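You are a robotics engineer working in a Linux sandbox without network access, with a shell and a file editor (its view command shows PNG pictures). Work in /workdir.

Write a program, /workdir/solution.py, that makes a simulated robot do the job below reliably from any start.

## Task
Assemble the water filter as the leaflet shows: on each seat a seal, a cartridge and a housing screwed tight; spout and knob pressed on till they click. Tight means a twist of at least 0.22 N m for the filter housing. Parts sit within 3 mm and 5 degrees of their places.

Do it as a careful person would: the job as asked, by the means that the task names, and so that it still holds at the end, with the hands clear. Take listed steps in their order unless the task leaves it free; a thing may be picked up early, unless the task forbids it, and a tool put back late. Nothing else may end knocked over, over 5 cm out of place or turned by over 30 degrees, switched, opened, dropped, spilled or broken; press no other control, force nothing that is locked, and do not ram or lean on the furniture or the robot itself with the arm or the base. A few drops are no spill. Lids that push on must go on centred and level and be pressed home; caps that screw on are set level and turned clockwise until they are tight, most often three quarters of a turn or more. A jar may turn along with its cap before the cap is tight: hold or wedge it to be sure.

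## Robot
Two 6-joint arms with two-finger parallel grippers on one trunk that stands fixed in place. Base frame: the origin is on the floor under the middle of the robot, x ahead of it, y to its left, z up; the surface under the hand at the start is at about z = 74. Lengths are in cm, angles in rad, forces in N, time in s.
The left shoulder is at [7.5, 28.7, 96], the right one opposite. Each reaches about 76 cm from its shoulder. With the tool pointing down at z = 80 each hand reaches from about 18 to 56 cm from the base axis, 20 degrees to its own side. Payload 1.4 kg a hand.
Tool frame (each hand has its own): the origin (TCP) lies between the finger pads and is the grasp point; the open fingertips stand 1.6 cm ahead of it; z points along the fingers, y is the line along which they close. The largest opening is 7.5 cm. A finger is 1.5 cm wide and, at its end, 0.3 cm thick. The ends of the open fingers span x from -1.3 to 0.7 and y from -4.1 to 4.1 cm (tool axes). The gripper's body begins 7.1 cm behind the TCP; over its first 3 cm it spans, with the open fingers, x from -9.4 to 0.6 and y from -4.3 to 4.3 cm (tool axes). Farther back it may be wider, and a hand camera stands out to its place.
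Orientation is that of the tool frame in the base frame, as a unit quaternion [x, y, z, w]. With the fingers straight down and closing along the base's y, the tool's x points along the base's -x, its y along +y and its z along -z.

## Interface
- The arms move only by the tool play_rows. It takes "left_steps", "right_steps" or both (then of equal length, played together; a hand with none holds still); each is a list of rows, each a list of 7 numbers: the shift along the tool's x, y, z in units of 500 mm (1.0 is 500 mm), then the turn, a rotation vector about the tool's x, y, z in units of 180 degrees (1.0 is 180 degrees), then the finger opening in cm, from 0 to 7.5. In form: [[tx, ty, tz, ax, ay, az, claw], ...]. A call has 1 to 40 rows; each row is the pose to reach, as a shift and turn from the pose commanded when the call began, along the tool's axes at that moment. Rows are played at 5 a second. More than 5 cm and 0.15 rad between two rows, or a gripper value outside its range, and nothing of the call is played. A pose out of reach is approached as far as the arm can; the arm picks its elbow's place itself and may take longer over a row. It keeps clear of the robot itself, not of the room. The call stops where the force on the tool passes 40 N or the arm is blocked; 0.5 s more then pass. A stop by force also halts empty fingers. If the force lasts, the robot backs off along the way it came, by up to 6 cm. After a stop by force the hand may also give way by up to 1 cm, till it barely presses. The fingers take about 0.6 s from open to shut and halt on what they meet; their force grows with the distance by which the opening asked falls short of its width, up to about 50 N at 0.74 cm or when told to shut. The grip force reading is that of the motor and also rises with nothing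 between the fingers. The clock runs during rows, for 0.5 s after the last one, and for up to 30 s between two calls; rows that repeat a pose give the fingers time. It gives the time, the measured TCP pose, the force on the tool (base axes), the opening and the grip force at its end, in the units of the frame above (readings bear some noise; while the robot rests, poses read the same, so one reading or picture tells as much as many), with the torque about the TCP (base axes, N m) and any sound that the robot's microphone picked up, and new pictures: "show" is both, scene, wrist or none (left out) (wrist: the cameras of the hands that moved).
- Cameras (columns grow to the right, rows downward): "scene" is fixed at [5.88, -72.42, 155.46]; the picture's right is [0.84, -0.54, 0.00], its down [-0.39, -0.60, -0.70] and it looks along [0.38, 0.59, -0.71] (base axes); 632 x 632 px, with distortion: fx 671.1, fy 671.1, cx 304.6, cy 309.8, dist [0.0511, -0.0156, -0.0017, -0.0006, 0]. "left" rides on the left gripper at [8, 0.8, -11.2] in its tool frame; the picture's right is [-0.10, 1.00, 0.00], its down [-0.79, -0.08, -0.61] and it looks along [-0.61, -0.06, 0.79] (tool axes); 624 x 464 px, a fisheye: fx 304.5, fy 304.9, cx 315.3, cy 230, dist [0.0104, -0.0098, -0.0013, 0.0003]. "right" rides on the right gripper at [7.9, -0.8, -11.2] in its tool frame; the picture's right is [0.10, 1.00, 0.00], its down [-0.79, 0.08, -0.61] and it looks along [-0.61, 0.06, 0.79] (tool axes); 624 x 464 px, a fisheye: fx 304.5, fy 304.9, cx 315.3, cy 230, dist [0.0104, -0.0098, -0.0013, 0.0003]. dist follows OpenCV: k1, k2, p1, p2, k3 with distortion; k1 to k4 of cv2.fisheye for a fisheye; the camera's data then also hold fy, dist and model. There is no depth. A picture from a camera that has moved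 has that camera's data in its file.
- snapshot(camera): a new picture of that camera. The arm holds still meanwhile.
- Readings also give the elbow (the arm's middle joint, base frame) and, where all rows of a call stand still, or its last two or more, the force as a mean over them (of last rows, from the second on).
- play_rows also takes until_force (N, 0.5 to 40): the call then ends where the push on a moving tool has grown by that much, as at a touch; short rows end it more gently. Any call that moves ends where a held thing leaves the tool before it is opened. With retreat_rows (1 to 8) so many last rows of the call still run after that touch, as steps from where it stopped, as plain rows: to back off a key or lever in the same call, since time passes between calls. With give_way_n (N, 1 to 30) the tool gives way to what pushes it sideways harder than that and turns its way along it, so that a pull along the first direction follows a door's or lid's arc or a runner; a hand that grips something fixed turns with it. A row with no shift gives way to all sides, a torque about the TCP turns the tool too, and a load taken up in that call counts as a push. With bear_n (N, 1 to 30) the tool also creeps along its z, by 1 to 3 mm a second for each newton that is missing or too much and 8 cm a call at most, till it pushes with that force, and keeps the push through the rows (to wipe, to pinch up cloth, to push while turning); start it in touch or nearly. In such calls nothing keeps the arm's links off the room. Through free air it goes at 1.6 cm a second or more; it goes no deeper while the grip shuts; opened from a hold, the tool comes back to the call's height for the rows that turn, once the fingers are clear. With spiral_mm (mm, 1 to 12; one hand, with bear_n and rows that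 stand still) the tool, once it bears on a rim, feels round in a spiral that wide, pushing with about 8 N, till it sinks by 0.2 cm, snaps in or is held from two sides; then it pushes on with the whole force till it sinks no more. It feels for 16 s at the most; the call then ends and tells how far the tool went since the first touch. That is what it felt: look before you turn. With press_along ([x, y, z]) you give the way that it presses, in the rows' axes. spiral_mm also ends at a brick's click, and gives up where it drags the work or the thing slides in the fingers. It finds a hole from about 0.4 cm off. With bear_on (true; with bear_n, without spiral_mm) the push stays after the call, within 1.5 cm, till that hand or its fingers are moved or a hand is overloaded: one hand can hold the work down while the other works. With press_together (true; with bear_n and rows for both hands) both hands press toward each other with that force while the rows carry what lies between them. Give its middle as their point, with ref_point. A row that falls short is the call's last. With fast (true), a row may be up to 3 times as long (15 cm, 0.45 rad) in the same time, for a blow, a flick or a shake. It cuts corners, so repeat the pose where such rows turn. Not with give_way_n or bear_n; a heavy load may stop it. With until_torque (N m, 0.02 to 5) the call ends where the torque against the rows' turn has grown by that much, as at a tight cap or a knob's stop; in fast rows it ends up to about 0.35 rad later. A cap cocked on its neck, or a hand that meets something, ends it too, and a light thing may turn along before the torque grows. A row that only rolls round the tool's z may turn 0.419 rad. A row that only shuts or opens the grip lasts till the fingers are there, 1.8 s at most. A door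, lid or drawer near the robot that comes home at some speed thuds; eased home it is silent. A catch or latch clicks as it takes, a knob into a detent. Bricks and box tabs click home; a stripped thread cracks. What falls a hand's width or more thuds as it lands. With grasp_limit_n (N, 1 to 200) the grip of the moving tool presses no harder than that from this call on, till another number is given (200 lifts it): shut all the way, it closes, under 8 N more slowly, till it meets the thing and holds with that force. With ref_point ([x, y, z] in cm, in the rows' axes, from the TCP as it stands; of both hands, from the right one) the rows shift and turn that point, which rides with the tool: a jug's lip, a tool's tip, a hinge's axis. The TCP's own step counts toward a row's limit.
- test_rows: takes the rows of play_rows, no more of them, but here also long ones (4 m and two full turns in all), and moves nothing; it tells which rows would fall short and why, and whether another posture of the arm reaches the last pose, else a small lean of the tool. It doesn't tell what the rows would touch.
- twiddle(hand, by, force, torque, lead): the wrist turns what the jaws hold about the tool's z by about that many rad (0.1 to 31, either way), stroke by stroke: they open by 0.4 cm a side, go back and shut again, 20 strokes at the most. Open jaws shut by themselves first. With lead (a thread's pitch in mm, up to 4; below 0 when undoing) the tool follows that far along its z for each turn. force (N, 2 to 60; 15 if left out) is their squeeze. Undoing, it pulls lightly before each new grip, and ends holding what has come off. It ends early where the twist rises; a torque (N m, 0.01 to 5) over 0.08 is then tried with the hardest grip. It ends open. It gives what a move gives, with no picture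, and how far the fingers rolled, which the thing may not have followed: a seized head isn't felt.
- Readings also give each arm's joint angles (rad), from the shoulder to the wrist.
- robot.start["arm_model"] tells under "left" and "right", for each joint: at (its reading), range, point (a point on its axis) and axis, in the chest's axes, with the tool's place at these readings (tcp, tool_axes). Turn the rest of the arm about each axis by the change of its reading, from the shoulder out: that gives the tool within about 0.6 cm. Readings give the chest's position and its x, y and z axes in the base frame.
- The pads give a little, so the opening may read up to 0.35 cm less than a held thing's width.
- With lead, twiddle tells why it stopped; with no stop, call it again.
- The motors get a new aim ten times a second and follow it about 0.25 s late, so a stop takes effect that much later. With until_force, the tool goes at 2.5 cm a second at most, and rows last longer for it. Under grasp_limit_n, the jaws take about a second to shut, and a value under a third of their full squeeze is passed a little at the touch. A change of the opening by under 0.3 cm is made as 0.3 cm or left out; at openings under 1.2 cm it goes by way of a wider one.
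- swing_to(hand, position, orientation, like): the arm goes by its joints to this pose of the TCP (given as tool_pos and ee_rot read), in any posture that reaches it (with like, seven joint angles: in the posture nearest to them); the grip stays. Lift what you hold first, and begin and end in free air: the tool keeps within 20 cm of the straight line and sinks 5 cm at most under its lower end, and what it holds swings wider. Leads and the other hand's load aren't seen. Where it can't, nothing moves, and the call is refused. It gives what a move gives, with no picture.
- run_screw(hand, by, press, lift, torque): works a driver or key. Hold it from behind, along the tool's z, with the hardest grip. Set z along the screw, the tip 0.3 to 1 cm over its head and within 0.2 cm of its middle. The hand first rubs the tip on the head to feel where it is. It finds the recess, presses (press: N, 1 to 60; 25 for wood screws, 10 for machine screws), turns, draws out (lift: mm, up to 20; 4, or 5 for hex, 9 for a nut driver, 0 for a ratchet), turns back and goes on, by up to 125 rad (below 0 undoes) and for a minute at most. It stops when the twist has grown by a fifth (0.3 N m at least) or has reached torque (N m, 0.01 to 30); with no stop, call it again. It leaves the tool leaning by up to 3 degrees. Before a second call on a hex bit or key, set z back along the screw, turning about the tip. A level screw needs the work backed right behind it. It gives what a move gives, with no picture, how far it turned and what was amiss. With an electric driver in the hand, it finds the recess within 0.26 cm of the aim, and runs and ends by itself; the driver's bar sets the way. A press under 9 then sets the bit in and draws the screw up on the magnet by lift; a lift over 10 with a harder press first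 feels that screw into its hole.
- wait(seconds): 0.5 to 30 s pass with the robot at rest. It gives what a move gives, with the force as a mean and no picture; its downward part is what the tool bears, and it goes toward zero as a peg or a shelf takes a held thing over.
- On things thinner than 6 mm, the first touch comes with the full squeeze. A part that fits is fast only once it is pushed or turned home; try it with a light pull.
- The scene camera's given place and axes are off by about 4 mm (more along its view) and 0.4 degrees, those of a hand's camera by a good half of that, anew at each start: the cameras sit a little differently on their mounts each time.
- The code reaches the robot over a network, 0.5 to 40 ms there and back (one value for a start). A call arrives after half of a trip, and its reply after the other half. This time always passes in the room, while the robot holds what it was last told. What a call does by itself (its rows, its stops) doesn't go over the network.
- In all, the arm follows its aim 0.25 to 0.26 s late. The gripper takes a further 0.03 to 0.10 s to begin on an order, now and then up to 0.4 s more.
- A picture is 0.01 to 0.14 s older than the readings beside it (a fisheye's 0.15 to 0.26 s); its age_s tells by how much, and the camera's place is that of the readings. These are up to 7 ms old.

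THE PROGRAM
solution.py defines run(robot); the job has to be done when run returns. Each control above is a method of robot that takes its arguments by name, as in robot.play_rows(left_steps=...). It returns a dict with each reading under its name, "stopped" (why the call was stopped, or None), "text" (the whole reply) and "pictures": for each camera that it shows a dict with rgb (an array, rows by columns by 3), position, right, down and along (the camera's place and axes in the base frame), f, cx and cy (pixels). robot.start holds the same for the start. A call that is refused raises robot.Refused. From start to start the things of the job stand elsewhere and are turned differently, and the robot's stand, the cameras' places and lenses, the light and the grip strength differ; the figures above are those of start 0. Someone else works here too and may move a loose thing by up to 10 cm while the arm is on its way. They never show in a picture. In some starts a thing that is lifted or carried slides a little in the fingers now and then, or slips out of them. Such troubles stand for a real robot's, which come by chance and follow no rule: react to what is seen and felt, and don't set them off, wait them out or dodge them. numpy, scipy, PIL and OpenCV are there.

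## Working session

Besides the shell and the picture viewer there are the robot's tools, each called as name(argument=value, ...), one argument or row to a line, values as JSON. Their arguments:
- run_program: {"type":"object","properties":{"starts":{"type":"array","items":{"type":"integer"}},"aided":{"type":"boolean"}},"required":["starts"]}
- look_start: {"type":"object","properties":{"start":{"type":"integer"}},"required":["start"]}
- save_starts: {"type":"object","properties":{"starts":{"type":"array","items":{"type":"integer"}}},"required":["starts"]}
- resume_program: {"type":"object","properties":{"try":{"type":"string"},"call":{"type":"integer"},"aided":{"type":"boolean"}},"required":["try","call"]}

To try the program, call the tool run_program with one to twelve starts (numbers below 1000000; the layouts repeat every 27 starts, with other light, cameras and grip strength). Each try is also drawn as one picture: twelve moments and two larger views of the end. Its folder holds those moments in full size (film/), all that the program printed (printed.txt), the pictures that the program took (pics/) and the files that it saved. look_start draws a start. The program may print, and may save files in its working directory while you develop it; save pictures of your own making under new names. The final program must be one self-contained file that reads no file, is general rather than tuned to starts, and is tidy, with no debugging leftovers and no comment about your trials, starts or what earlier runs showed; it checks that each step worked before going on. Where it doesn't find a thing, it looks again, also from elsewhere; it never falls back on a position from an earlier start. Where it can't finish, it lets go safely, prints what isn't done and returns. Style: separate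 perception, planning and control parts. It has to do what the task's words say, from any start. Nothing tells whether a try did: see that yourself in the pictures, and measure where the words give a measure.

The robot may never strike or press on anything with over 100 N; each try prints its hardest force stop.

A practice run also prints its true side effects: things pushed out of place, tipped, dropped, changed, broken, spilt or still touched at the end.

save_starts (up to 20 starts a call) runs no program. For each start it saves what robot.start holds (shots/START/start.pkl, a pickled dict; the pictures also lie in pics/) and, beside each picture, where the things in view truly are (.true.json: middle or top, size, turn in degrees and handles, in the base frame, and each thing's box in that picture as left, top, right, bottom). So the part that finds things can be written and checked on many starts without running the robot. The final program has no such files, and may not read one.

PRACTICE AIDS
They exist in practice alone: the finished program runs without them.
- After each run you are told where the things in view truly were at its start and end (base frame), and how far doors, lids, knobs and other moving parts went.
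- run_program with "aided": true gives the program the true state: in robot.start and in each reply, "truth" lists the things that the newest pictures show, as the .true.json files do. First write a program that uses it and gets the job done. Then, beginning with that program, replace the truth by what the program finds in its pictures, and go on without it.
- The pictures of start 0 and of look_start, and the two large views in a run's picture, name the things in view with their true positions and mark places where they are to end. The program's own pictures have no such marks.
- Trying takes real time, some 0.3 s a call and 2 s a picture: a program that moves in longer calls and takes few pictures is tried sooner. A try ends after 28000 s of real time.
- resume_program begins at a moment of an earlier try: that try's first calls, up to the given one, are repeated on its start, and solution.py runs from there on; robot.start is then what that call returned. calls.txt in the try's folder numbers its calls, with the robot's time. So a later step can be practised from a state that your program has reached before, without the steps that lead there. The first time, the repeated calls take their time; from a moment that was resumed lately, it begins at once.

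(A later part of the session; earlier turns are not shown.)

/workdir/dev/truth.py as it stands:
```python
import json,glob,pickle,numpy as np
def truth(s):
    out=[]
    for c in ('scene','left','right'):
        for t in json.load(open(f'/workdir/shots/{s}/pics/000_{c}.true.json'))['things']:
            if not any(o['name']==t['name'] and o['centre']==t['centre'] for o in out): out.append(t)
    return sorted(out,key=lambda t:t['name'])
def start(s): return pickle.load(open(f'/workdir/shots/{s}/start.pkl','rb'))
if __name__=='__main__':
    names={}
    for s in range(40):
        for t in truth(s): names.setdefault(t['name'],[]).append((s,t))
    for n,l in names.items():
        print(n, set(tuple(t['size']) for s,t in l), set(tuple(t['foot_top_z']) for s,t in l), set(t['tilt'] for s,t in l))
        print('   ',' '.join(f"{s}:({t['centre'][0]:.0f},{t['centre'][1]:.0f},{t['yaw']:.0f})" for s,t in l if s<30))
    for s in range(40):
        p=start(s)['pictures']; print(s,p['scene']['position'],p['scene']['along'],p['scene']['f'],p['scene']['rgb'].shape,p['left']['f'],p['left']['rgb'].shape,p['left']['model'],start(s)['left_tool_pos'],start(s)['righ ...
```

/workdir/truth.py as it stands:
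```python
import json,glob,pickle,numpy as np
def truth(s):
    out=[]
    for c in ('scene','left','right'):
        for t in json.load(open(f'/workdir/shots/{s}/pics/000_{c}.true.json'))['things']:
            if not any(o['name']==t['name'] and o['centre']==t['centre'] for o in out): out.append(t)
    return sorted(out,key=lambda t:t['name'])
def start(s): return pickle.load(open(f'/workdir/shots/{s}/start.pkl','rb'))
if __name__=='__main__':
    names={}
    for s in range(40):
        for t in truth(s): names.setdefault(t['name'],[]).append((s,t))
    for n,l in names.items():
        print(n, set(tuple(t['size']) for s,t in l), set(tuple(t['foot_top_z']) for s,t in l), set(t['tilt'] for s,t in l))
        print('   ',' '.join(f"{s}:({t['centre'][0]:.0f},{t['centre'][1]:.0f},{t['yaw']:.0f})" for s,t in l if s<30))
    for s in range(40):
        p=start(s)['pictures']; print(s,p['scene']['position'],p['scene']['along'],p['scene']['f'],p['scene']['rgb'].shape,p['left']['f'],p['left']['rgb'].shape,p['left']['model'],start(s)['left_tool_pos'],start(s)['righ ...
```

```bash
cd /workdir && cat src/c_parts.py src/d_vision.py
```

```text
# ======================================================================================
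# Models of the parts. A part's frame has its origin in the face that is set down on the
# filter base, and z up. The base's frame has x toward the tap end.
# ======================================================================================

TABLE = 74.0
BASE_LEVEL, DECK, NECK_TOP, PEG_TOP = TABLE + 0.5, 3.1, 4.5, 6.1
NECK_RADIUS, PEG_RADIUS = 2.31, 0.59
SEATS = (-11.5, -2.7, 6.1)
KNOB_STEM, SPOUT_STUB = np.array([13.5, -3.03, 4.85]), np.array([13.5, 2.26, 5.6])
SEAL_INNER, SEAL_OUTER, SEAL_HEIGHT = 2.4, 2.85, 0.5
CARTRIDGES = ("white", "black", "orange")
BEND = np.array([3.0, 0, 12.6])

# For each sort of edge: a mix of red, green and blue that is higher inside, whether its sign is
# to be trusted, and the least slope that counts.
EDGES = {
    "deck": (0, 0, 1, True, 12), "foot": (-0.4, 0, 1, True, 4), "dot": (0, 0, -1, True, 8),
    "shade": (-0.3, -0.5, -0.2, True, 2), "any": (0.3, 0.5, 0.2, False, 3), "brass": (1, 1, -2, True, 12),
    "red": (1, -1.8, 0, True, 8), "blue": (-1, 0, 1, True, 7), "orange": (1, 0, -2, True, 9),
    "black": (-0.6, -0.4, 0, True, 5), "white": (0, 0.3, 0.7, False, 4), "clear": (-0.55, 0, 1, True, 2),
    "chrome": (-0.5, 0.5, 0.5, False, 4),
}


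@dataclass
class Outline:
    """Points on the outline of a thing, the outline's direction there and the way out of the thing."""
    points: np.ndarray
    tangents: np.ndarray
    outward: np.ndarray
    sorts: np.ndarray

    def __getitem__(self, keep):
        return Outline(self.points[keep], self.tangents[keep], self.outward[keep], self.sorts[keep])

    def moved(self, T):
        return Outline(apply(T, self.points), self.tangents @ T[:3, :3].T, self.outward @ T[:3, :3].T, self.sorts)

    def facing(self, eye):
        return self[dot(eye - self.points, self.outward) > 0]


def edge(sort, points, tangents, outward):
    points, tangents, outward = np.broadcast_arrays(points, tangents, outward)
    return Outline(points, tangents, outward, np.full(len(points), sort))


def joined(outlines):
    return Outline(*[np.concatenate([getattr(o, name) for o in outlines])
                     for name in ("points", "tangents", "outward", "sorts")])


def spokes(count):
    return rz(np.arange(count) * 2 * np.pi / count) @ X


def circle(sort, centre, radius, count):
    out = spokes(count)
    return edge(sort, centre + radius * out, np.cross(Z, out), out)


def swept(sort, eye, spine, out, width, low, high, fillet, inner=False):
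    """Outline of a rounded section, `width` deep, that is swept along a level curve."""
    tangents = np.cross(Z, out)
    normal = unit(np.cross(tangents, spine + (low + high) / 2 * Z - eye))
    normal *= np.where((dot(normal, out) > 0) != inner, 1, -1)[:, None]
    points = spine - (width - fillet if inner else fillet) * out + fillet * normal
    points[:, 2] += np.where(normal[:, 2] > 0, high - fillet, low + fillet)
    return edge(sort, points, tangents, normal)


def rims(sort, eye, radius, low, high, fillet, count, wall=None):
    """Outline of the ends of a cylinder or, with a wall, of the hole in it."""
    out = spokes(count)
    return swept(sort, eye, radius * out, out, wall, low, high, fillet, wall is not None)


def flanks(sort, eye, centre, radius, low, high, count):
    """The two straight sides of an upright cylinder."""
    way = (eye - centre)[:2]
    spread = np.arccos(min(radius / norm(way), 1))
    out = rz(np.arctan2(way[1], way[0]) + np.repeat([spread, -spread], count)) @ X
    heights = np.tile(np.linspace(low, high, count), 2)[:, None]
    return edge(sort, centre * [1, 1, 0] + radius * out + heights * Z, Z, out)


def deck_border():
    """Points round the base's body, and the way out at each."""
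    points, outs = [], []
    for quarter in range(4):
        a, b, count = (16.5, 5.5, 18) if quarter % 2 == 0 else (5.5, 16.5, 58)
        along = ((np.arange(count) + 0.5) / count * 2 - 1)[:, None] * (b - 1.87)
        corner = rz((np.arange(6) + 0.5) * np.pi / 12) @ X
        R = rz(quarter * np.pi / 2).T
        points += [(a * X + along * Y) @ R, (1.87 * corner + [a - 1.87, b - 1.87, 0]) @ R]
        outs += [np.tile(X, (count, 1)) @ R, corner @ R]
    return np.vstack(points), np.vstack(outs)


DECK_BORDER = deck_border()


def base_body_outline(eye):
    border, out = DECK_BORDER
    near = dot(eye - border, out) > 0
    return joined([swept("deck", eye, border, out, 0, 0, DECK, 0.3)[~near],
                   edge("foot", border, np.cross(Z, out), out - Z)[near]]
                  + [circle("dot", np.array([x, -4.2, DECK]), 0.7, 14) for x in SEATS])


def base_outline(eye):
    pieces = [base_body_outline(eye), flanks("brass", eye, KNOB_STEM, 0.37, 4.0, 4.6, 4)]
    for x in SEATS:
        pieces += [circle("shade", x * X + DECK * Z, NECK_RADIUS, 30).facing(eye),
                   flanks("any", eye, x * X, PEG_RADIUS, NECK_TOP + 0.3, PEG_TOP - 0.4, 4)]
    return joined(pieces)


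def seal_outline(eye):
    return joined([rims("red", eye, SEAL_OUTER, 0, SEAL_HEIGHT, 0.12, 48),
                   rims("red", eye, SEAL_OUTER, 0, SEAL_HEIGHT, 0.12, 40, SEAL_OUTER - SEAL_INNER)])


def cartridge_outline(colour, eye):
    return joined([rims(colour, eye, 1.9, 0.3 * (colour == "orange"), 7.5, 0.3, 40),
                   flanks(colour, eye, 0 * X, 1.85, 0.8, 6.4, 14)])


def knob_outline(eye):
    return joined([rims("blue", eye, 1.37, 0, 1.9, 0.12, 40), flanks("blue", eye, 0 * X, 1.37, 0.3, 1.6, 6)])


def housing_outline(eye):
    out = spokes(40)
    near = dot(eye - 2.9 * out, out) > 0
    collar = [edge("blue", 2.88 * out + z * Z, np.cross(Z, out), way * Z) for z, way in ((0, -1), (1.6, 1))]
    dome = rims("clear", eye, 2.78, 1.6, 10, 0.6, 32)
    return joined([collar[0][near | (eye[2] < 0)][:], collar[1][near],
                   flanks("blue", eye, 0 * X, 2.92, 0.2, 1.4, 5),
                   flanks("clear", eye, 0 * X, 2.78, 2.6, 9, 12), dome[dome.points[:, 2] > 5]])


def spout_spine():
    """Points along the middle of the spout's tube, and its direction at each."""
    turn = ry(np.linspace(0, np.pi, 17))
    points = [np.linspace(4.4, 12, 14)[:, None] * Z, BEND - 3 * turn @ X, [[6, 0, 12], [6, 0, 11.5]]]
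    return np.vstack(points), np.vstack([np.tile(Z, (14, 1)), turn @ Z, [-Z, -Z]])


SPOUT_SPINE = spout_spine()


def spout_outline(eye):
    spine, way = SPOUT_SPINE
    side = unit(np.cross(way, spine - eye))
    flange = rims("chrome", eye, 1.27, 0, 0.5, 0.05, 24)
    return joined([edge("chrome", spine + 0.38 * s * side, way, s * side) for s in (1, -1)]
                  + [flanks("chrome", eye, 0 * X, 1.03, 1.0, 2.6, 6), flange[flange.points[:, 2] < 0.25]])


# ======================================================================================
# Perception: pictures, edges and the fitting of poses
# ======================================================================================

def box_corners(*spans):
    return np.array(list(itertools.product(*spans)), float)


def gripper_hulls(opening):
    """Convex pieces, in the tool's frame, that cover the gripper as its camera sees it."""
    tip, kink = box_corners((-0.7, 0.75), (0, 0.3), (1.65,)), box_corners((-2.8, 1), (0, 0.75), (-1.4,))
    waist, root = box_corners((-5.4, 1.3), (0, 1.9), (-4.3,)), box_corners((-9, 1.3), (0, 2.45), (-5.6, -7.2))
    finger = [np.vstack([tip, kink]), np.vstack([kink, waist]), np.vstack([waist, root])]
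    hulls = [(piece + opening / 2 * Y) * [1, side, 1] for piece in finger for side in (1, -1)]
    return hulls + [box_corners((0, 1.2), (opening / 2 - 3.4, opening / 2 + 2), (-6.4, -7.3)),
                    box_corners((-9, 0.6), (-4.6, 4.6), (-7, -10)), box_corners((-8, -1), (-3.2, 3.2), (-9, -16))]


class View:
    """A picture, the pose of the camera that took it and the part of it that the gripper leaves free."""

    def __init__(self, picture, camera, gripper=()):
        self.rgb, self.camera = picture["rgb"], camera
        self.f, self.lens = picture["f"], np.array(picture["dist"], float)
        self.matrix = np.array([[picture["f"], 0, picture["cx"]], [0, picture["fy"], picture["cy"]], [0, 0, 1]])
        self.fisheye = picture["model"] == "fisheye"
        self.gain = np.ones(3, np.float32)
        self.free = np.zeros(self.rgb.shape[:2], np.uint8)
        cv2.circle(self.free, (int(picture["cx"]), int(picture["cy"])), int(1.04 * self.f), 255, -1)
        for hull in gripper:
            pixels = self.pixels(between_corners(hull))
            cv2.fillConvexPoly(self.free, cv2.convexHull(np.round(pixels).astype(np.int32)), 0)
        self.free = cv2.erode(self.free, np.ones((5, 5), np.uint8), borderValue=0)

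    @property
    def eye(self):
        return self.camera[:3, 3]

    def pixels(self, points):
        """Where points that are given in the camera's frame show."""
        x, y, z, k = points[..., 0], points[..., 1], points[..., 2], self.lens
        if self.fisheye:
            r = np.hypot(x, y) + 1e-9
            t = np.minimum(np.arctan2(r, z), 1.5)
            s = t * t
            scale = t * (1 + s * (k[0] + s * (k[1] + s * (k[2] + s * k[3])))) / r
            x, y = x * scale, y * scale
        else:
            x, y = x / z, y / z
            s = x * x + y * y
            scale = 1 + s * (k[0] + s * (k[1] + s * k[4]))
            x, y = (x * scale + 2 * k[2] * x * y + k[3] * (s + 2 * x * x),
                    y * scale + k[2] * (s + 2 * y * y) + 2 * k[3] * x * y)
        return np.stack([x, y], -1) * np.diag(self.matrix)[:2] + self.matrix[:2, 2]

    def project(self, points):
        return self.pixels((points - self.eye) @ self.camera[:3, :3])

    def rays(self, pixels):
        undistort = cv2.fisheye.undistortPoints if self.fisheye else cv2.undistortPoints
        flat = undistort(np.asarray(pixels, float).reshape(-1, 1, 2), self.matrix, self.lens)[:, 0]
        return unit(np.c_[flat, np.ones(len(flat))]) @ self.camera[:3, :3].T

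    def on_level(self, pixels, height):
        """Where the rays of pixels meet a level plane."""
        rays = self.rays(pixels)
        return self.eye + rays * ((height - self.eye[2]) / np.minimum(rays[:, 2], -1e-3))[:, None]

    def sample(self, image, pixels):
        grid = pixels.reshape(-1, pixels.shape[-2], 2).astype(np.float32)
        values = cv2.remap(image, grid, None, cv2.INTER_LINEAR)
        return values.reshape(pixels.shape[:-1] + image.shape[2:])

    def shows(self, points):
        return self.sample(self.free, self.project(points)) > 250

    def rank(self, outline, poses, reach):
        """How well a model's outline parts inside from outside at each of many poses (-1 to 1)."""
        soft = cv2.GaussianBlur(self.rgb, (0, 0), reach / 2.5)
        table = np.array([EDGES[sort] for sort in outline.sorts], np.float32)
        scores = []
        for batch in np.array_split(inv(self.camera) @ poses, 1 + len(poses) * len(table) // 50000):
            points, turn = apply(batch, outline.points), np.swapaxes(batch[:, :3, :3], 1, 2)
            normal = np.cross(outline.tangents @ turn, points)
            normal = unit(normal) * (np.sign(dot(normal, outline.outward @ turn)) * norm(points))[..., None]
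            pixels = self.pixels(np.array([points + s * reach / self.f * normal for s in (-1, 1)]))
            inside, outside = self.sample(soft, pixels).astype(np.float32)
            step = np.clip(dot(inside - outside, table[:, :3] * self.gain) / (6 * table[:, 4]), -1, 1)
            step = np.where(table[:, 3] > 0, step, abs(step))
            scores.append((step * (self.sample(self.free, pixels).min(0) > 250)).mean(1))
        return np.concatenate(scores)

    def find_edges(self, outline, width):
        """Seeks each point's edge up to `width` pixels across the outline.

        Gives which points are in view, which were found, and the normals of the planes through
        the eye in which they were found.
        """
        rays = outline.points - self.eye
        pixel = norm(rays)[:, None] / self.f
        normal = unit(np.cross(outline.tangents, rays))
        normal *= np.sign(dot(normal, outline.outward))[:, None]
        steps = np.arange(-width - 2, width + 2.01, 0.5)
        lines = outline.points[:, None] + (normal * pixel)[:, None] * steps[:, None]
        pixels = self.project(np.array([lines + k * (outline.tangents * pixel)[:, None] for k in (-1, 0, 1)]))
        table = np.array([EDGES[sort] for sort in outline.sorts], np.float32)
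        signal = dot(self.sample(self.rgb, pixels).mean(0), table[:, None, :3] * self.gain)
        slope = -2 * gaussian_filter1d(signal, 1.5, axis=1, order=1, mode="nearest")
        free = self.sample(self.free, pixels[1]) > 250
        slope = np.where(table[:, 3:4] > 0, slope, abs(slope))
        rows = np.arange(len(rays))
        i = 4 + np.argmax((slope * free * np.exp(-0.35 * (steps / width) ** 2))[:, 4:-4], 1)
        for _ in range(2):
            i = np.clip(i + (slope[rows, i + 1] > slope[rows, i]) - (slope[rows, i - 1] > slope[rows, i]),
                        2, len(steps) - 3)
        a, b, c = slope[rows, i - 1], slope[rows, i], slope[rows, i + 1]
        offset = steps[i] + 0.5 * np.clip(0.5 * (a - c) / np.minimum(a - 2 * b + c, -1e-6), -1, 1)
        planes = unit(np.cross(outline.tangents, rays + normal * pixel * offset[:, None]))
        return free[:, len(steps) // 2], free[rows, i] & (b > table[:, 4]) & (b >= a) & (b >= c), planes


def between_corners(corners):
    """Corners of a convex piece and points between them, since a fisheye bends straight lines."""
    a, b = np.triu_indices(len(corners), 1)
    return np.vstack([corners] + [corners[a] * t + corners[b] * (1 - t) for t in (0.25, 0.5, 0.75)])


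@dataclass
class Fit:
    pose: np.ndarray
    support: float           # share of the outline in view that lies on an edge
    in_view: float           # share of the outline that is in view
    information: np.ndarray


def fit_pose(views, outline_of, guess, spread, widths, frame=None, hidden=None):
    """Draws a model's outline onto the edges in one or more views.

    The pose may turn about and shift along the axes of `frame` by some `spread`. `hidden` tells
    which points are covered by other things as seen from an eye.
    """
    frame = pose(p=guess[:3, 3]) if frame is None else frame
    prior, x = np.diag(1 / np.asarray(spread, float) ** 2), np.zeros(6)
    local = inv(frame) @ guess
    information, T = prior, guess
    for width in widths:
        points, planes, eyes, scales, total, seen = [], [], [], [], 0, 0
        for view in views:
            model = outline_of(apply(inv(T), view.eye))
            outline = model.moved(T)
            visible, found, normals = view.find_edges(outline, width)
            if hidden is not None:
                visible &= ~hidden(view.eye, outline.points)
            found &= visible
            total, seen = total + len(visible), seen + visible.sum()
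            points.append(model.points[found])
            planes.append(normals[found] @ frame[:3, :3])
            eyes.append(np.tile(apply(inv(frame), view.eye), (found.sum(), 1)))
            scales.append(view.f / norm(outline.points[found] - view.eye))
        points, planes, eyes, scales = map(np.concatenate, (points, planes, eyes, scales))
        for _ in range(4):
            P = apply(pose(rot(x[:3]), x[3:]) @ local, points)
            miss = dot(planes, P - eyes) * scales
            J = np.c_[np.cross(P - x[3:], planes), planes] * scales[:, None]
            weighted = J.T / (1 + (miss / max(width / 3, 0.7)) ** 2) ** 2 / max(width / 3, 1) ** 2
            information = weighted @ J + prior
            x = x - np.linalg.solve(information, weighted @ miss + prior @ x)
        T = frame @ pose(rot(x[:3]), x[3:]) @ local
    return Fit(T, (abs(miss) < 1).sum() / max(seen, 1), seen / total, information)


def variations(guess, frame, spans, steps):
    """Poses on a grid of turns about, and shifts along, the axes of a frame."""
    axes = [np.linspace(-span, span, 2 * round(span / step) + 1) if span else [0] for span, step in zip(spans, steps)]
    x = np.stack(np.meshgrid(*axes), -1).reshape(-1, 6)
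    return frame @ pose(rot(x[:, :3]), x[:, 3:]) @ inv(frame) @ guess


def best_of(view, outline_of, guess, poses, reach):
    scores = view.rank(outline_of(apply(inv(guess), view.eye)), poses, reach)
    return poses[np.argmax(scores)], scores.max()
```

```bash
cd /workdir && cat dev/xlib.py; cat dev/an2.py; cat xb.sh; cat dev/fake.py
```

```text
import pickle,time,sys,os
np.set_printoptions(precision=2,suppress=True,linewidth=200)
LOG=[];OUT=open('out.txt','w')
def say(*a): print(' '.join(' '.join(str(x).split()).replace('[ ','[').replace(' ]',']') for x in a),file=OUT,flush=True)
class Hand:
    def __init__(s,robot,side):
        s.robot=robot;s.side=side;s.m=ArmModel(robot.start,side);s.r=robot.start;s.aim=s.m.motor_state(s.r);s.open=robot.start[side+'_opening'] if robot.start['time'] else 7.5;s.open=min(s.open,7.5)
    @property
    def q(s): return s.m.motor_state(s.r)
    @property
    def T(s): return s.m.tool(s.q)
    def note(s,r,tag,n=0):
        s.r=r;k=s.side
        say(len(LOG)+1,tag,k[0],'t%.1f'%r['time'],n,'p',s.T[:3,3],'dr',np.degrees(rotvec(s.T[:3,:3]@s.m.tool(s.aim)[:3,:3].T)).round(1),'dp',s.T[:3,3]-s.m.tool(s.aim)[:3,3],'F',np.round(r.get(k+'_mean force',r[k+'_contact_force']),1),np.array(r[k+'_ft_torque']),'o',r[k+'_opening'],r[k+'_grip_force'],r['stopped'] or '',[(x,r[x]) for x in r if 'sound' in x or 'heard' in x] or '')
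        extra=[l for l in r['text'].split('\n') if not l.startswith(('left_','right_','chest','time','pictures','stopped','left joints','right joints'))]
        if extra: say('   ',extra)
        LOG.append(dict(side=k,tag=tag,open=s.open,aim=s.aim.copy(),r={x:r[x] for x in r if x!='pictures'},par=s.m.parameters,pics={c:{x:y for x,y in p.items() if x!='rgb'} for c,p in (r.get('pictures') or {}).items()}))
        for c,p in (r.get('pictures') or {}).items(): cv2.imwrite('c%03d_%s.png'%(len(LOG),c),p['rgb'][:,:,::-1])
    def play(s,qs,opens=None,tag='',**kw):
        qs=np.array(qs)
        for i in range(0,len(qs),40):
            D=inv(s.m.nominal.tool(s.aim))@s.m.nominal.tool(qs[i:i+40])
            o=np.broadcast_to(s.open if opens is None else opens,len(qs))[i:i+40]
            k=dict(kw)
            if i+40<len(qs): k.pop('show',None)
            r=s.robot.play_rows(**{s.side+'_steps':np.c_[D[:,:3,3]/50,rotvec(D[:,:3,:3])/np.pi,o].tolist()},**k)
            s.aim=qs[i:i+40][-1].copy();s.open=float(o[-1]);s.note(r,tag,len(D))
            if r['stopped'] or 'out of reach' in r['text']: s.aim=s.q;LOG[-1]['after']=s.aim.copy();break
        return r
    def jpath(s,q1,step=3.5,ang=.12,q0=None):
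        q0=s.aim if q0 is None else q0
        for n in range(1,300):
            qs=q0+(q1-q0)*np.arange(n+1)[:,None]/n;T=s.m.nominal.tool(qs);D=inv(T[:-1])@T[1:]
            if norm(D[:,:3,3]).max()<step and norm(rotvec(D[:,:3,:3])).max()<ang: return list(qs[1:])
    def ik(s,T):
        q,m=s.m.solve(T)
        if np.min(m)<0: say('UNREACHABLE',T[...,:3,3],m,q)
        return q
    def lpath(s,T,step=2,ang=.1):
        A=s.m.tool(s.aim);d,a=gap(A,T);return list(s.ik(between(A,T,int(max(d/step,a/ang))+1)))
    def go(s,T,hold=1,**kw):
        P=s.jpath(s.ik(T));return s.play(P+[P[-1]]*hold,**kw)
    def line(s,T,step=2,hold=1,**kw):
        P=s.lpath(T,step);return s.play(P+[P[-1]]*hold,**kw)
    def grip(s,o,**kw): return s.play([s.aim]*2,o,**kw)
    def view(s,target,dist,elev,az,up=0.2,roll=0):
        d=rz(az*DEG)@np.array([np.cos(elev*DEG),0,-np.sin(elev*DEG)]);right=rz(az*DEG)@Y
        return pose(np.c_[right,np.cross(d,right),d]@rz(roll*DEG)@rx(-up),np.array(target)-dist*d)@inv(s.m.mount)
    def force(s,F,M=(0,0,0),point=None,q=None):
        q=s.q if q is None else q
        return s.m.nominal.jacobian(q,s.m.nominal.tool(q)[:3,3]+(0 if point is None else point-s.m.tool(q)[:3,3])).T@np.r_[F,M]/STIFFNESS
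def dump(): pickle.dump(LOG,open('log.pkl','wb'))
def thing(r,name): return [t for t in r.get('truth',[]) if name in t['name']]
GP=np.array([[0,4,1.6],[0,-4,1.6],[10,2,-11],[10,-2,-11],[8,0,-9],[-9.4,6,-6],[-9.4,-6,-6],[0,6,-6],[0,-6,-6],[-9,0,-17],[0,0,-17]])
def safe(T,bx):
    P=apply(T,GP);return P[...,2].min()>84 and P[...,0].max()<bx+14 and P[...,0].min()>19
def calibrate(a,B,n=5):
    sg=1 if a.side=='right' else -1;c=B[:3,3]+3*Z;rng=np.random.default_rng(2);k=0;mask=open_mask(a.side)
    while k<n:
        T=a.view(c+[0,rng.uniform(-5,5),0],rng.uniform(22,32),rng.uniform(25,80),sg*[20,90,20,-20,50,0][k]+rng.uniform(-25,25),rng.uniform(.25,.5),rng.uniform(-20,20))
        q,m=a.m.solve(T)
        if m<.08 or not safe(T,c[0]) or not safe(a.m.tool(np.array(a.jpath(q)[-8:])),c[0]+2): continue
        r=a.go(T,hold=2,show='wrist',tag='cal');k+=1
        v=View(r['pictures'][a.side]);M=inv(a.m.camera(a.q))@B
        M,nn,fr,H=track(v,coarse(v,M,mask) if k<3 else M,mask)
        W=np.linalg.cholesky(np.linalg.inv(np.linalg.inv(H)*1.+np.diag([.002]*3+[.06]*3)**2)).T
        if fr>.7 and not os.environ.get('FAKE'): a.m.sightings.append((a.q,B@inv(M),W));a.m.calibrate()
        say('  fit',nn,fr,np.degrees(a.m.parameters[:8]),a.m.parameters[8:15],a.m.parameters[18:])
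def true_base(robot):
    b=thing(robot.start,'base')[0];return pose(rz(b['yaw']*DEG),b['centre'][:2]+[74.5])@pose(p=[1,0,0])
SG=np.array([1,1,-1,1,1,1])
def dith(q,amp=2.2,n=6,hold=2): return [q+SG*DEAD_BAND*amp*(1-i/n)*(-1)**i for i in range(n)]+[q]*hold
def settle(a,T=None,step=2,**kw):
    P=[] if T is None else a.lpath(T,step)
    return a.play(P+dith(P[-1] if P else a.aim),**kw)
def orient(side,p,tilt,az=0,roll=0):
    b=np.arctan2(p[1]-(30 if side=='left' else -30),p[0]-6)+az*DEG
    return rz(b)@ry(-tilt*DEG)@DOWN@rz(roll*DEG)
def tell(r,*names):
    for n in names:
        for t in thing(r,n):
            if n!='sealing' or t['centre'] not in ([31.3,0.1,75.8],[32.7,-8.3,75.8],[34.1,-16.6,75.8]): say('      T',t['name'],t['centre'],'yaw',t['yaw'],'tilt',t.get('tilt'))
def restore(robot,run,call):
    s=int(run.split('start')[1]);st=pickle.load(open('/workdir/shots/%d/start.pkl'%s,'rb'));LOG[:]=pickle.load(open('/workdir/runs/%s/log.pkl'%run,'rb'))[:call]
    now=robot.start;class_=type('R',(),dict(start=st));H=[]
    for k in SIDES:
        h=Hand(class_,k);h.robot=robot;h.r=now;l=[x for x in LOG if x['side']==k and 'aim' in x]
        if l: h.aim=l[-1].get('after',l[-1]['aim']);h.m.set_parameters(l[-1]['par']+.3*np.eye(21)[10]*(run=='007_start21'));h.open=l[-1]['open']
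        H.append(h)
    return H

def base21(): return pose(rz(-91*DEG),[47,-4,74.5])@pose(p=[1,0,0])
def obs(a,*names):
    r=a.robot.snapshot(camera=a.side);LOG.append(dict(side='x'));cv2.imwrite('c%03d_obs.png'%len(LOG),r['pictures'][a.side]['rgb'][:,:,::-1]);say(len(LOG),'obs');tell(r,*names)
from functools import partial
def vw(a,r=None):
    r=r or a.r;q=a.m.motor_state(r);C=a.m.camera(q);T=a.m.tool(q);v=View(r['pictures'][a.side],C,[apply(inv(C)@T,h) for h in gripper_hulls(r[a.side+'_opening'])]);v.tool=T;return v
def seebase(v,B,hidden=None):
    F=fit_pose([v],base_body_outline,B,[.02]*3+[.5]*3,(10,6),v.camera,hidden);F=fit_pose([v],base_outline,F.pose,[.02]*3+[.5]*3,(4,3,2),v.camera,hidden)
    say('  base sup %.2f vis %.2f'%(F.support,F.in_view),F.pose[:3,3]-B[:3,3],np.degrees(rotvec(F.pose[:3,:3]@B[:3,:3].T)));return F.pose
def inhand(v,f,grip,spread=(.15,.15,.15,.4,.4,.4),ws=(12,8,5,3,2)):
    H=v.tool@grip
    if ws[0]>8:
        fr=v.tool@pose(p=[0,0,1.2]);H,sc=best_of(v,f,H,variations(H,fr,(.26,.52,0,.6,.3,.6),(.087,.087,1,.3,.3,.3)),4);ws=(6,4,3,2)
    F=fit_pose([v],f,H,spread,ws,v.tool);g=inv(v.tool)@F.pose
    say('  held sup %.2f vis %.2f'%(F.support,F.in_view),'p',g[:3,3],'ax',g[:3,2],'moved',g[:3,3]-grip[:3,3],'%.1f'%np.degrees(norm(g[:3,2]-grip[:3,2])),'world',F.pose[:3,3]);return g
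def aligned(T,grip,P):
    "tool pose near T that puts the held part's axis and origin at P"
    H=T@grip;T=turned(T,turn_onto(H[:3,2],P[:3,2]),H[:3,3]);return shifted(T,P[:3,3]-H[:3,3])
def rel(Bs,v,g): H=inv(Bs)@v.tool@g;say('  in base',H[:3,3],np.degrees(H[:2,2]).round(1));return H
def tipgrasp(R,p,depth): return pose(R,p)@pose(p=[0,0,depth-1.6])
def press(a,q,F,M=(0,0,0),point=None,hold=3,**kw):
    P=a.jpath(q+a.force(F,M,point,q),1.5,.06);return a.play(P+[P[-1]]*hold,**kw)
import sys,pickle,os,json,time,numpy as np
sys.path.insert(0,'/workdir/dev')
from truth import start,truth
np.set_printoptions(precision=2,suppress=True,linewidth=200)
import glob
for f in sorted(glob.glob('/workdir/src/*.py')): exec(compile(open(f).read(),f,'exec'))
class Run:
    def __init__(s,run):
        s.run=run;s.dir='/workdir/runs/'+run;s.L=pickle.load(open(s.dir+'/log.pkl','rb'));s.st=start(int(run.split('start')[1]))
    def arm(s,side,call):
        m=ArmModel(s.st,side);l=[(i,x) for i,x in enumerate(s.L[:call]) if x['side']==side];i,x=l[-1]
        m.set_parameters(x['par']+.3*np.eye(21)[10]*(i<14 and s.run[:3]>'006'))
        r=[x for x in s.L[:call] if 'r' in x][-1]['r'];return m,m.motor_state(r),r
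    def view(s,side,call,name=None):
        m,q,r=s.arm(side,call);p=dict(s.st['pictures'][side]);p['rgb']=np.ascontiguousarray(cv2.imread(s.dir+'/c%03d_%s.png'%(call,name or side))[:,:,::-1])
        C=m.camera(q);T=m.tool(q);v=View(p,C,[apply(inv(C)@T,h) for h in gripper_hulls(r[side+'_opening'])]);v.tool=T;return v
def draw(v,outs,c,span,n=380,up=Z,mask=True):
    d=np.array(c)-v.eye;L=norm(d);d=d/L;r=unit(np.cross(d,up));u=np.cross(d,r)
    g=(np.arange(n)-(n-1)/2)/n*span;uv=v.project(np.array(c)+g[None,:,None]*r+g[:,None,None]*u).astype(np.float32)
    I=cv2.remap(v.rgb,uv,None,cv2.INTER_CUBIC);I=np.clip((I/255)**.8*255,0,255).astype(np.uint8)[:,:,::-1].copy()
    if mask: I[cv2.remap(v.free,uv,None,cv2.INTER_NEAREST)==0,1]+=40
    for o in outs:
        P=(o.points if hasattr(o,'points') else o)-v.eye;P=P/(P@d)[:,None]*L
        for x,y in zip(P@r,P@u): cv2.circle(I,(int((x/span*n+(n-1)/2)*8),int((y/span*n+(n-1)/2)*8)),9,(0,255,0),-1,cv2.LINE_AA,3)
    return I
def grid(ims,cols,out='/workdir/v/a.png'):
    ims=list(ims)
    while len(ims)%cols: ims.append(ims[0]*0)
    cv2.imwrite(out,np.vstack([np.hstack(ims[i:i+cols]) for i in range(0,len(ims),cols)]))
def ol(f,T,v): return f(apply(inv(T),v.eye)).moved(T)
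def orth(v,T,x0,x1,y0,y1,res):
    A,B=np.meshgrid(np.arange(x0,x1,res),np.arange(y1,y0,-res));P=apply(T,np.stack([A,B,0*A],-1))
    I=cv2.remap(v.rgb,v.project(P).astype(np.float32),None,cv2.INTER_CUBIC)[:,:,::-1].copy()
    for x in range(int(x0),int(x1)+1):
        for y in range(int(y0),int(y1)+1): cv2.circle(I,(int((x-x0)/res),int((y1-y)/res)),2 if x%5==0 and y%5==0 else 1,(255,255,0),-1)
    return I
cat src/a_geometry.py src/b_arm.py src/c_parts.py src/d_vision.py dev/xlib.py dev/$1.py > solution.py
# kinematic stand-in, only to catch slips of the pen before a real try
import sys,os,numpy as np
sys.path.insert(0,'/workdir/dev')
from truth import start,truth
os.environ['FAKE']='1';os.makedirs('/tmp/fake',exist_ok=True);os.chdir('/tmp/fake')
ns={};exec(compile(open('/workdir/solution.py').read(),'solution.py','exec'),ns)
class Robot:
    fake=1
    class Refused(Exception): pass
    def __init__(s,n):
        s.start=start(n);s.start['truth']=truth(n);s.m={k:ns['ArmModel'](s.start,k) for k in ('left','right')};s.T={k:s.m[k].read_pose(s.start) for k in s.m};s.r=dict(s.start);s.t=0;s.calls=0
    def snapshot(s,**kw): return s.r
    def play_rows(s,**kw):
        r=dict(s.r);s.calls+=1
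        for k in s.m:
            if k+'_steps' in kw:
                rows=np.array(kw[k+'_steps']);assert 1<=len(rows)<=40 and 0<=rows[:,6].min() and rows[:,6].max()<=7.5
                D=ns['pose'](ns['rot'](rows[:,3:6]*np.pi),rows[:,:3]*50);P=np.concatenate([np.eye(4)[None],D]);E=ns['inv'](P[:-1])@P[1:]
                assert ns['norm'](E[:,:3,3]).max()<5 and ns['norm'](ns['rotvec'](E[:,:3,:3])).max()<.15
                s.T[k]=s.T[k]@D[-1];m=s.m[k];q=m.nominal.joints(s.T[k])[0];a=np.zeros(7);a[m.used]=q*m.sign+m.zero
                r[k+'_joint angles']=list(a);r[k+'_tool_pos']=list(s.T[k][:3,3]);r[k+'_opening']=rows[-1,6];s.t+=.2*len(rows)+.5
        r['time']=s.t;s.r=r;return r
R=Robot(int(sys.argv[1]))
_r=ns.get('restore')
def restore(robot,run,call):
    H=_r(robot,run,call)
    for h in H:
        k=h.side;R.T[k]=h.m.nominal.tool(h.aim);a=np.zeros(7);a[h.m.used]=h.aim*h.m.sign+h.m.zero;R.r[k+'_joint angles']=list(a);R.r[k+'_tool_pos']=list(R.T[k][:3,3]);h.r=R.r
    return H
ns['restore']=restore
ns['run'](R);print('fake ok',R.t,R.calls)
```

```bash
cd /workdir && cat dev/x9.py; echo; cat dev/x8.py; ls runs; python3 -c "
import sys; sys.path.insert(0,'dev')
from truth import *
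for t in truth(21): print(t)
"
```

```text
def run(robot):
  try:
    B=base21();L,R=restore(robot,'013_start21',41)
    R.go(pose(DOWN,[25,-45,98]))
    # nudge
    seat=apply(B,[-11.5,0,3.1]);d=unit([.6,-.4,0]);Rg=rz(np.arctan2(d[1],d[0]))@ry(-10*DEG)@DOWN
    Rg=orient('left',seat,15);say('y',Rg[:,1],d)
    L.go(tipgrasp(Rg,seat+5.1*d+6*Z,0),opens=0);settle(L,tipgrasp(Rg,seat+5.1*d+.4*Z,0));r=settle(L,tipgrasp(Rg,seat+3.55*d+.4*Z,0),.3,show='wrist',tag='nudge');tell(r,'sealing')
    r=L.line(tipgrasp(Rg,seat+4*d+9*Z,0),show='wrist');tell(r,'sealing')
    p=np.array([34.1,-16.6,75.6]);sx=6.1
    P=pose(p=p);Rg=rz(-80*DEG)@ry(-40*DEG)@DOWN;G0=pose(Rg,p+2.75*Rg[:,1]-.4*Z+.3*(rz(-80*DEG)@X))@pose(p=[-.65,0,-1.6])
    L.go(shifted(G0,11*Z),opens=1.3);settle(L,shifted(G0,2.5*Z),show='wrist',tag='pre');v=vw(L)
    F=fit_pose([v],seal_outline,P,[.01]*3+[.5]*3,(12,8,5,3,2));say('ring',F.pose[:3,3]-p,F.support);G0=shifted(G0,F.pose[:3,3]-p)
    settle(L,G0,1,tag='at');L.play([L.aim]*2,0,grasp_limit_n=12,tag='pinch');g=inv(L.T)@F.pose
    r=L.line(shifted(G0,4*Z),hold=2,show='wrist',tag='lift');tell(r,'sealing');g=inhand(vw(L),seal_outline,g)
    L.line(shifted(G0,9*Z))
    seat=apply(B,[[sx,0,3.1]])[0];T=pose(orient('left',seat,40),seat)
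    def target(Bs,off,h,tilt=11):
        H=T@g;out=unit((T[:3,3]-H[:3,3])*[1,1,0]);out=T[:3,1];ax=Z*np.cos(tilt*DEG)-out*np.sin(tilt*DEG)
        A=aligned(T,g,pose(turn_onto(Z,ax),apply(Bs,[sx,0,NECK_TOP])+off*out))
        low=apply(A,[[.65,0,1.6],[-.65,0,1.6]])[:,2].min();return shifted(A,(h+apply(Bs,[sx,0,NECK_TOP])[2]-low)*Z)
    L.go(target(B,-.4,6));r=settle(L,target(B,-.4,2.4),show='wrist',tag='above');v=vw(L);Bs=seebase(v,B);g=inhand(v,seal_outline,g,ws=(6,4,3,2));rel(Bs,v,g)
    r=settle(L,target(Bs,-.4,.2),1,show='wrist',tag='down');v=vw(L);Bs=seebase(v,B);rel(Bs,v,inhand(v,seal_outline,g,ws=(6,4,3,2)));tell(r,'sealing')
    r=settle(L,target(Bs,.3,.0),.2,show='wrist',tag='pull');v=vw(L);Bs=seebase(v,B);rel(Bs,v,inhand(v,seal_outline,g,ws=(6,4,3,2)));tell(r,'sealing')
    r=L.play([L.aim]*2,1.3,tag='open');r=L.line(shifted(L.m.tool(L.aim),10*Z),show='wrist',tag='off');tell(r,'sealing');say('seat',seat)
    # cartridge
    R.go(R.view(apply(B,[-2.7,0,5]),34,22,85,.45))
    f=partial(cartridge_outline,'black');p=np.array([42.5,34.4,74]);P=pose(p=p);G0=tipgrasp(orient('left',p,33),p+6*Z,1.2)
    L.go(shifted(G0,14*Z),opens=6);settle(L,G0@pose(p=[0,0,-4]),show='wrist',tag='pre');v=vw(L)
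    F=fit_pose([v],f,P,[.01]*3+[.5,.5,.2],(12,8,5,3,2));say('cart',F.pose[:3,3]-p,F.support);G0=shifted(G0,F.pose[:3,3]-p)
    settle(L,G0,1,tag='at');L.play([L.aim]*2,0,grasp_limit_n=30,tag='grip');g=inv(L.T)@F.pose
    r=L.line(shifted(G0,4*Z),hold=2,show='wrist',tag='lift');tell(r,'black');g=inhand(vw(L),f,g)
    L.line(shifted(G0,12*Z));seat=apply(B,[-2.7,0,3.1]);T=pose(orient('left',seat,33),seat)
    at=lambda Bs,h:aligned(T,g,Bs@pose(p=[-2.7,0,h]))
    L.go(at(B,11));Bs=B
    for h in (7,6.5):
        r=settle(L,at(Bs,h),show='wrist',tag='above');v=vw(L);Bs=seebase(v,B);g=inhand(v,f,g,ws=(6,4,3,2));rel(Bs,v,g);tell(r,'black')
    obs(R)
    r=settle(L,at(Bs,4.3),.4,show='wrist',tag='down');v=vw(L);Bs=seebase(v,B);g=inhand(v,f,g,ws=(6,4,3,2));rel(Bs,v,g);tell(r,'black')
    obs(R);q=L.q
    for F in (5,10,15,20):
        r=press(L,q,-F*Z,tag='press %d'%F);say('   z',apply(inv(Bs)@L.T@g,0*X))
    press(L,L.q,0*Z);L.grip(5.5);r=L.line(L.m.tool(L.aim)@pose(p=[0,0,-8]),show='wrist');tell(r,'black');obs(R)
  finally: dump()

def run(robot):
  try:
    B=base21();L,R=restore(robot,'007_start21',14)
    seat=apply(B,[[-2.7,0,3.1]])[0]
    T=R.view(seat+Z,34,22,85,.45);R.go(T,tag='obs')
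    for p,sx,roll in (([32.7,-8.3,75.6],-2.7,-25),([31.3,.1,75.6],-11.5,-30)):
        P=pose(p=p);Rg=orient('left',p,15,roll=roll);G0=pose(Rg,p+2.62*Rg[:,1]-.2*Z)@pose(p=[-.3,0,-1.6])
        L.go(shifted(G0,11*Z),opens=1.4);settle(L,shifted(G0,2.5*Z),show='wrist',tag='pre');v=vw(L)
        F=fit_pose([v],seal_outline,P,[.01]*3+[.5]*3,(12,8,5,3,2));say('ring',F.pose[:3,3]-p,F.support);G0=shifted(G0,F.pose[:3,3]-p)
        settle(L,G0,1,tag='at');L.play([L.aim]*2,0,grasp_limit_n=12,tag='pinch');g=inv(L.T)@F.pose
        r=L.line(shifted(G0,4*Z),hold=2,show='wrist',tag='lift');tell(r,'sealing');g=inhand(vw(L),seal_outline,g)
        L.line(shifted(G0,9*Z))
        seat=apply(B,[[sx,0,3.1]])[0];T=pose(orient('left',seat,15),seat)
        def target(Bs,off,h,tilt=10):
            H=T@g;out=unit((T[:3,3]-H[:3,3])*[1,1,0]);ax=Z*np.cos(tilt*DEG)-out*np.sin(tilt*DEG)
            A=aligned(T,g,pose(turn_onto(Z,ax),apply(Bs,[sx,0,NECK_TOP])+off*out))
            low=apply(A,[[.65,0,1.6],[-.65,0,1.6]])[:,2].min();return shifted(A,(h+apply(Bs,[sx,0,NECK_TOP])[2]-low)*Z)
        L.go(target(B,-.4,6));r=settle(L,target(B,-.4,2.4),show='wrist',tag='above');v=vw(L);Bs=seebase(v,B);g=inhand(v,seal_outline,g,ws=(6,4,3,2));rel(Bs,v,g)
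        r=settle(L,target(Bs,-.4,.5),1,show='wrist',tag='down');v=vw(L);Bs=seebase(v,B);rel(Bs,v,inhand(v,seal_outline,g,ws=(6,4,3,2)));tell(r,'sealing')
        r=settle(L,target(Bs,.3,.05),.2,show='wrist',tag='pull');v=vw(L);Bs=seebase(v,B);rel(Bs,v,inhand(v,seal_outline,g,ws=(6,4,3,2)));tell(r,'sealing')
        obs(R)
        r=L.play([L.aim]*2,1.4,show='wrist',tag='open');tell(r,'sealing');r=L.line(shifted(L.m.tool(L.aim),8*Z),show='wrist',tag='off');tell(r,'sealing');say('seat',seat)
  finally: dump()
003_start21
004_start21
005_start16
005_start2
005_start6
006_start21
007_start21
008_start21
009_start21
010_start21
011_start21
012_start21
013_start21
014_start21
{'name': 'black carbon cartridge', 'centre': [42.5, 34.4, 77.8], 'size': [3.8, 3.8, 7.5], 'yaw': 146.0, 'tilt': 0, 'foot_top_z': [74.0, 81.5], 'box': [59, 323, 92, 356]}
{'name': 'filter housing', 'centre': [61.9, -21.1, 76.8], 'size': [5.6, 5.6, 10.0], 'yaw': -3.0, 'tilt': 90, 'foot_top_z': [74.0, 79.6], 'box': [366, 186, 399, 227]}
{'name': 'filter housing', 'centre': [31.8, -28.5, 76.8], 'size': [5.6, 5.6, 10.0], 'yaw': 63.0, 'tilt': 90, 'foot_top_z': [74.0, 79.6], 'box': [417, 347, 468, 396]}
{'name': 'filter housing', 'centre': [40.7, -30.1, 76.8], 'size': [5.6, 5.6, 10.0], 'yaw': 152.0, 'tilt': 90, 'foot_top_z': [74.0, 79.6], 'box': [431, 288, 473, 344]}
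{'name': 'orange mineral cartridge', 'centre': [59.8, 13.4, 77.8], 'size': [3.8, 3.8, 7.5], 'yaw': -134.0, 'tilt': 0, 'foot_top_z': [74.0, 81.5], 'box': [180, 220, 206, 255]}
{'name': 'seal rest', 'centre': [32.7, -8.3, 74.8], 'size': [25.0, 7.0, 1.6], 'yaw': -81.0, 'tilt': 0, 'foot_top_z': [74.0, 75.6], 'box': [254, 342, 402, 415]}
{'name': 'sealing ring', 'centre': [31.3, 0.1, 75.8], 'size': [5.7, 5.7, 0.5], 'yaw': -81.0, 'tilt': 0, 'foot_top_z': [75.6, 76.1], 'box': [263, 372, 296, 405]}
{'name': 'sealing ring', 'centre': [32.7, -8.3, 75.8], 'size': [5.7, 5.7, 0.5], 'yaw': -81.0, 'tilt': 0, 'foot_top_z': [75.6, 76.1], 'box': [311, 360, 344, 393]}
{'name': 'sealing ring', 'centre': [34.1, -16.6, 75.8], 'size': [5.7, 5.7, 0.5], 'yaw': -81.0, 'tilt': 0, 'foot_top_z': [75.6, 76.1], 'box': [358, 348, 392, 381]}
{'name': 'spout holder', 'centre': [56.5, -34.0, 75.5], 'size': [12.0, 7.0, 3.0], 'yaw': -90.0, 'tilt': 0, 'foot_top_z': [74.0, 77.0], 'box': [420, 218, 491, 259]}
{'name': 'swivel spout', 'centre': [36.2, -41.3, 75.0], 'size': [7.9, 2.9, 16.0], 'yaw': -3.0, 'tilt': 94, 'foot_top_z': [72.9, 77.0], 'box': [510, 320, 558, 358]}
{'name': 'tap knob', 'centre': [49.2, 34.9, 74.9], 'size': [2.8, 2.8, 1.9], 'yaw': -170.0, 'tilt': 0, 'foot_top_z': [74.0, 75.9], 'box': [68, 299, 86, 317]}
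{'name': 'water filter base', 'centre': [47.0, -4.0, 77.3], 'size': [35.0, 11.0, 6.7], 'yaw': -91.0, 'tilt': 0, 'foot_top_z': [74.0, 80.7], 'box': [244, 264, 365, 335]}
{'name': 'white sediment cartridge', 'centre': [65.9, 25.4, 77.8], 'size': [3.8, 3.8, 7.5], 'yaw': -91.0, 'tilt': 0, 'foot_top_z': [74.0, 81.5], 'box': [110, 193, 140, 230]}
```

View /workdir/start0/pics/000_scene.png

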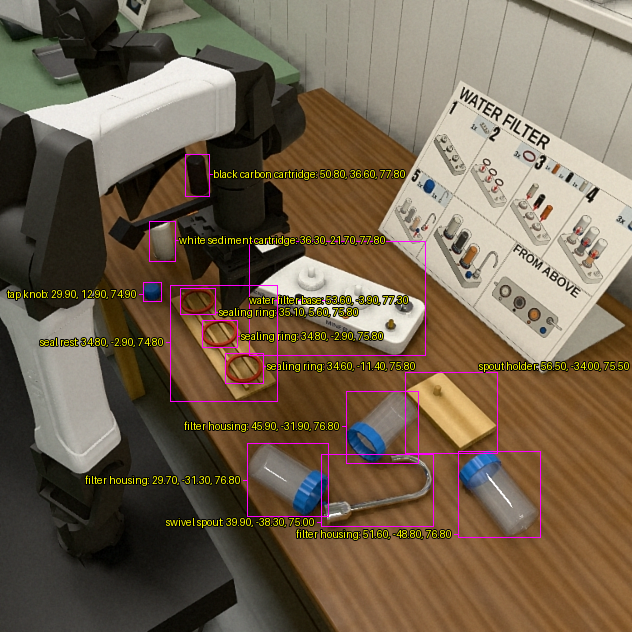

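```bash
cd /workdir && cat > dev/lay.py <<'E'
import sys; sys.path.insert(0,'/workdir/dev')
from truth import *
import numpy as np
def full(s):
    out={}
    for k in (s,s+27):
        try: T=truth(k)
        except Exception: continue
        for t in T:
            out[(t['name'],round(t['centre'][0]),round(t['centre'][1]))]=t
    return list(out.values())
if __name__=='__main__':
  for s in range(27):
    T=full(s);g=lambda n:[t for t in T if n in t['name']]
    f=lambda t,y=0:'%.0f,%.0f'%tuple(t['centre'][:2])+('/%.0f'%t['yaw'] if y else '')
    print(s,'B',*[f(t,1) for t in g('filter base')],'R',*[f(t,1) for t in g('rest')],'C',*[f(t)+('!' if t['tilt']>5 else '') for t in g('cartridge')],'K',*[f(t)+('!' if t['tilt']>5 else '') for t in g('knob')],'H',*[f(t,1)+('U' if t['tilt']!=90 else '') for t in g('housing')],'S',*[f(t,1)+'t%d z%.0f'%(t['tilt'],t['centre'][2]) for t in g('swivel')],'P',*[f(t) for t in g('holder')])
E
python3 dev/lay.py
```

```text
0 B 54,-4/-63 R 35,-3/-92 C 51,37 43,21 36,22 K 30,13 H 52,-49/174 46,-32/14 30,-31/111 S 40,-38/71t94 z75 P 56,-34
1 B 53,-3/-84 R 36,0/-86 C 61,35 53,36 45,19 K 42,30 H 38,-21/120 42,-37/-97 52,-41/-91 S 69,-17/9t94 z75 P 62,-34
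2 B 44,-3/-90 R 32,2/-95 C 40,32 46,42 45,21 K 62,2 H 35,-31/-91 25,-22/103 62,-34/68 S 62,-10/69t94 z76 P 52,-34
3 B 65,-1/98 R 43,1/-97 C 40,29 56,21 54,41 K 59,27 H 45,-43/-176 34,-30/36 38,-17/3 S 49,-17/2t94 z75 P 62,-29
4 B 51,-5/-93 R 32,-3/-87 C 41,20 55,35 63,35 K 33,17 H 49,-36/37 65,-27/163 54,-50/-75 S 62,-39/-119t87 z76 P 59,-35
5 B 58,1/-90 R 47,-2/-89 C 50,24 42,24 69,22 K 48,38 H 40,-28/153 55,-26/-50 71,-9/-14 S 50,-43/-112t94 z75 P 66,-29
6 B 47,-7/-91 R 32,0/-98 C 32,20 63,29 61,2 K 52,18 H 29,-34/7 42,-43/-113 34,-22/-129 S 60,-25/-52t94 z75 P 56,-37
7 B 56,13/-89 R 37,4/-90 C 60,37 33,34 73,8 K 73,18 H 49,-31/-68 37,-17/46 50,-19/5 S 63,-18/152t86 z76 P
8 B 61,-1/86 R 43,-3/-98 C 69,24 48,28 64,32 K 56,25 H 77,-16/170 44,-49/135 48,-39/156 S 44,-22/167t94 z76 P 66,-34
9 B 48,-7/-93 R 34,-10/-88 C 65,2 34,12 63,-8 K 25,-5 H 36,-30/-75 64,-28/-164 36,-44/95 S 49,-39/166t90 z76 P 51,-37
10 B 53,4/-82 R 39,5/-85 C 66,28 35,24 67,11 K 51,34 H 50,-24/89 36,-31/-3 58,-30/-88 S 73,-21/-22t87 z75 P 67,-20
11 B 55,3/-78 R 38,6/-81 C 66,27 55,35 46,38 K 46,31 H 39,-16/-152 39,-28/30 42,-46/123 S 66,-32/-66t87 z75 P 59,-26
12 B 43,8/-90 R 29,17/-91 C 32,47 62,19 53,16 K 60,32 H 41,-36/-61 29,-17/-99 57,4/46 S 53,-19/-47t99 z76 P 57,-11
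13 B 48,3/-94 R 29,-0/-87 C 37,18 61,-1 35,32 K 40,26 H 32,-22/-82 45,-27/46 30,-36/-3 S 68,-25/-29t88 z75 P 62,-23
14 B 41,1/-91 R 28,10/-94 C 45,34 54,11 57,20 K 37,50 H 38,-25/175 27,-33/-89 56,-10/22 S 37,-40/178t94 z75 P 52,-29
15 B 42,7/-93 R 28,8/-97 C 40,32 53,37 55,8 K 50,50 H 57,-6/-121 50,-28/-172 34,-29/-25 S 58,-28/111t88 z76 P 63,-24
16 B 46,7/-89 R 31,1/-88 C 34,44 61,21 36,21 K 36,29 H 40,-32/101 30,-23/35 43,-18/-24 S 60,-24/-132t87 z75 P 60,-18
17 B 53,8/-99 R 35,-4/-65 C 44,50 49,34 29,31 K 32,14 H 41,-33/60 28,-24/173 29,-40/-80 S 52,-35/-36t98 z76 P 52,-29
18 B 64,6/-88 R 40,6/-90 C 52,38 50,46 62,40 K 41,21 H 35,-18/134 50,-36/-87 51,-13/-69 S 33,-27/32t90 z74 P
19 B 43,11/-90 R 28,16/-78 C 28,38 47,43 56,48 K 42,44 H 38,-18/-67 29,-19/93 60,-15/-149 S 55,-1/-28t94 z75 P 52,-19
20 B 45,-8/-96 R 27,-3/-98 C 44,17 32,17 56,7 K 25,37 H 41,-33/-15 30,-37/86 28,-24/91 S 48,-44/32t94 z75 P 55,-38
21 B 47,-4/-91 R 33,-8/-81 C 42,34 60,13 66,25 K 49,35 H 62,-21/-3 32,-28/63 41,-30/152 S 36,-41/-3t94 z75 P 56,-34
22 B 55,8/-100 R 32,-4/-85 C 45,48 55,38 41,8 K 37,17 H 44,-17/148 32,-26/23 45,-36/155 S 65,-23/127t99 z76 P 58,-32
23 B 58,-4/89 R 43,-8/-99 C 52,30 68,20 45,19 K 48,13 H 66,-34/-7 42,-33/66 30,-18/-11 S 46,-48/43t94 z75 P 56,-34
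24 B 51,3/-101 R 36,5/-88 C 53,49 61,27 36,31 K 28,5 H 36,-28/100 31,-14/12 52,-44/-113 S 50,-32/32t95 z76 P 59,-34
25 B 56,10/101 R 40,3/-79 C 55,35 36,47 32,22 K 30,28 H 46,-37/84 33,-28/124 50,-26/-65U S 61,-29/133t94 z76 P 60,-21
26 B 43,6/-90 R 29,4/-97 C 54,6 58,25 36,38 K 35,29 H 34,-19/164 55,-12/-116 31,-31/-151 S 52,-25/-170t94 z75 P 49,-26
```

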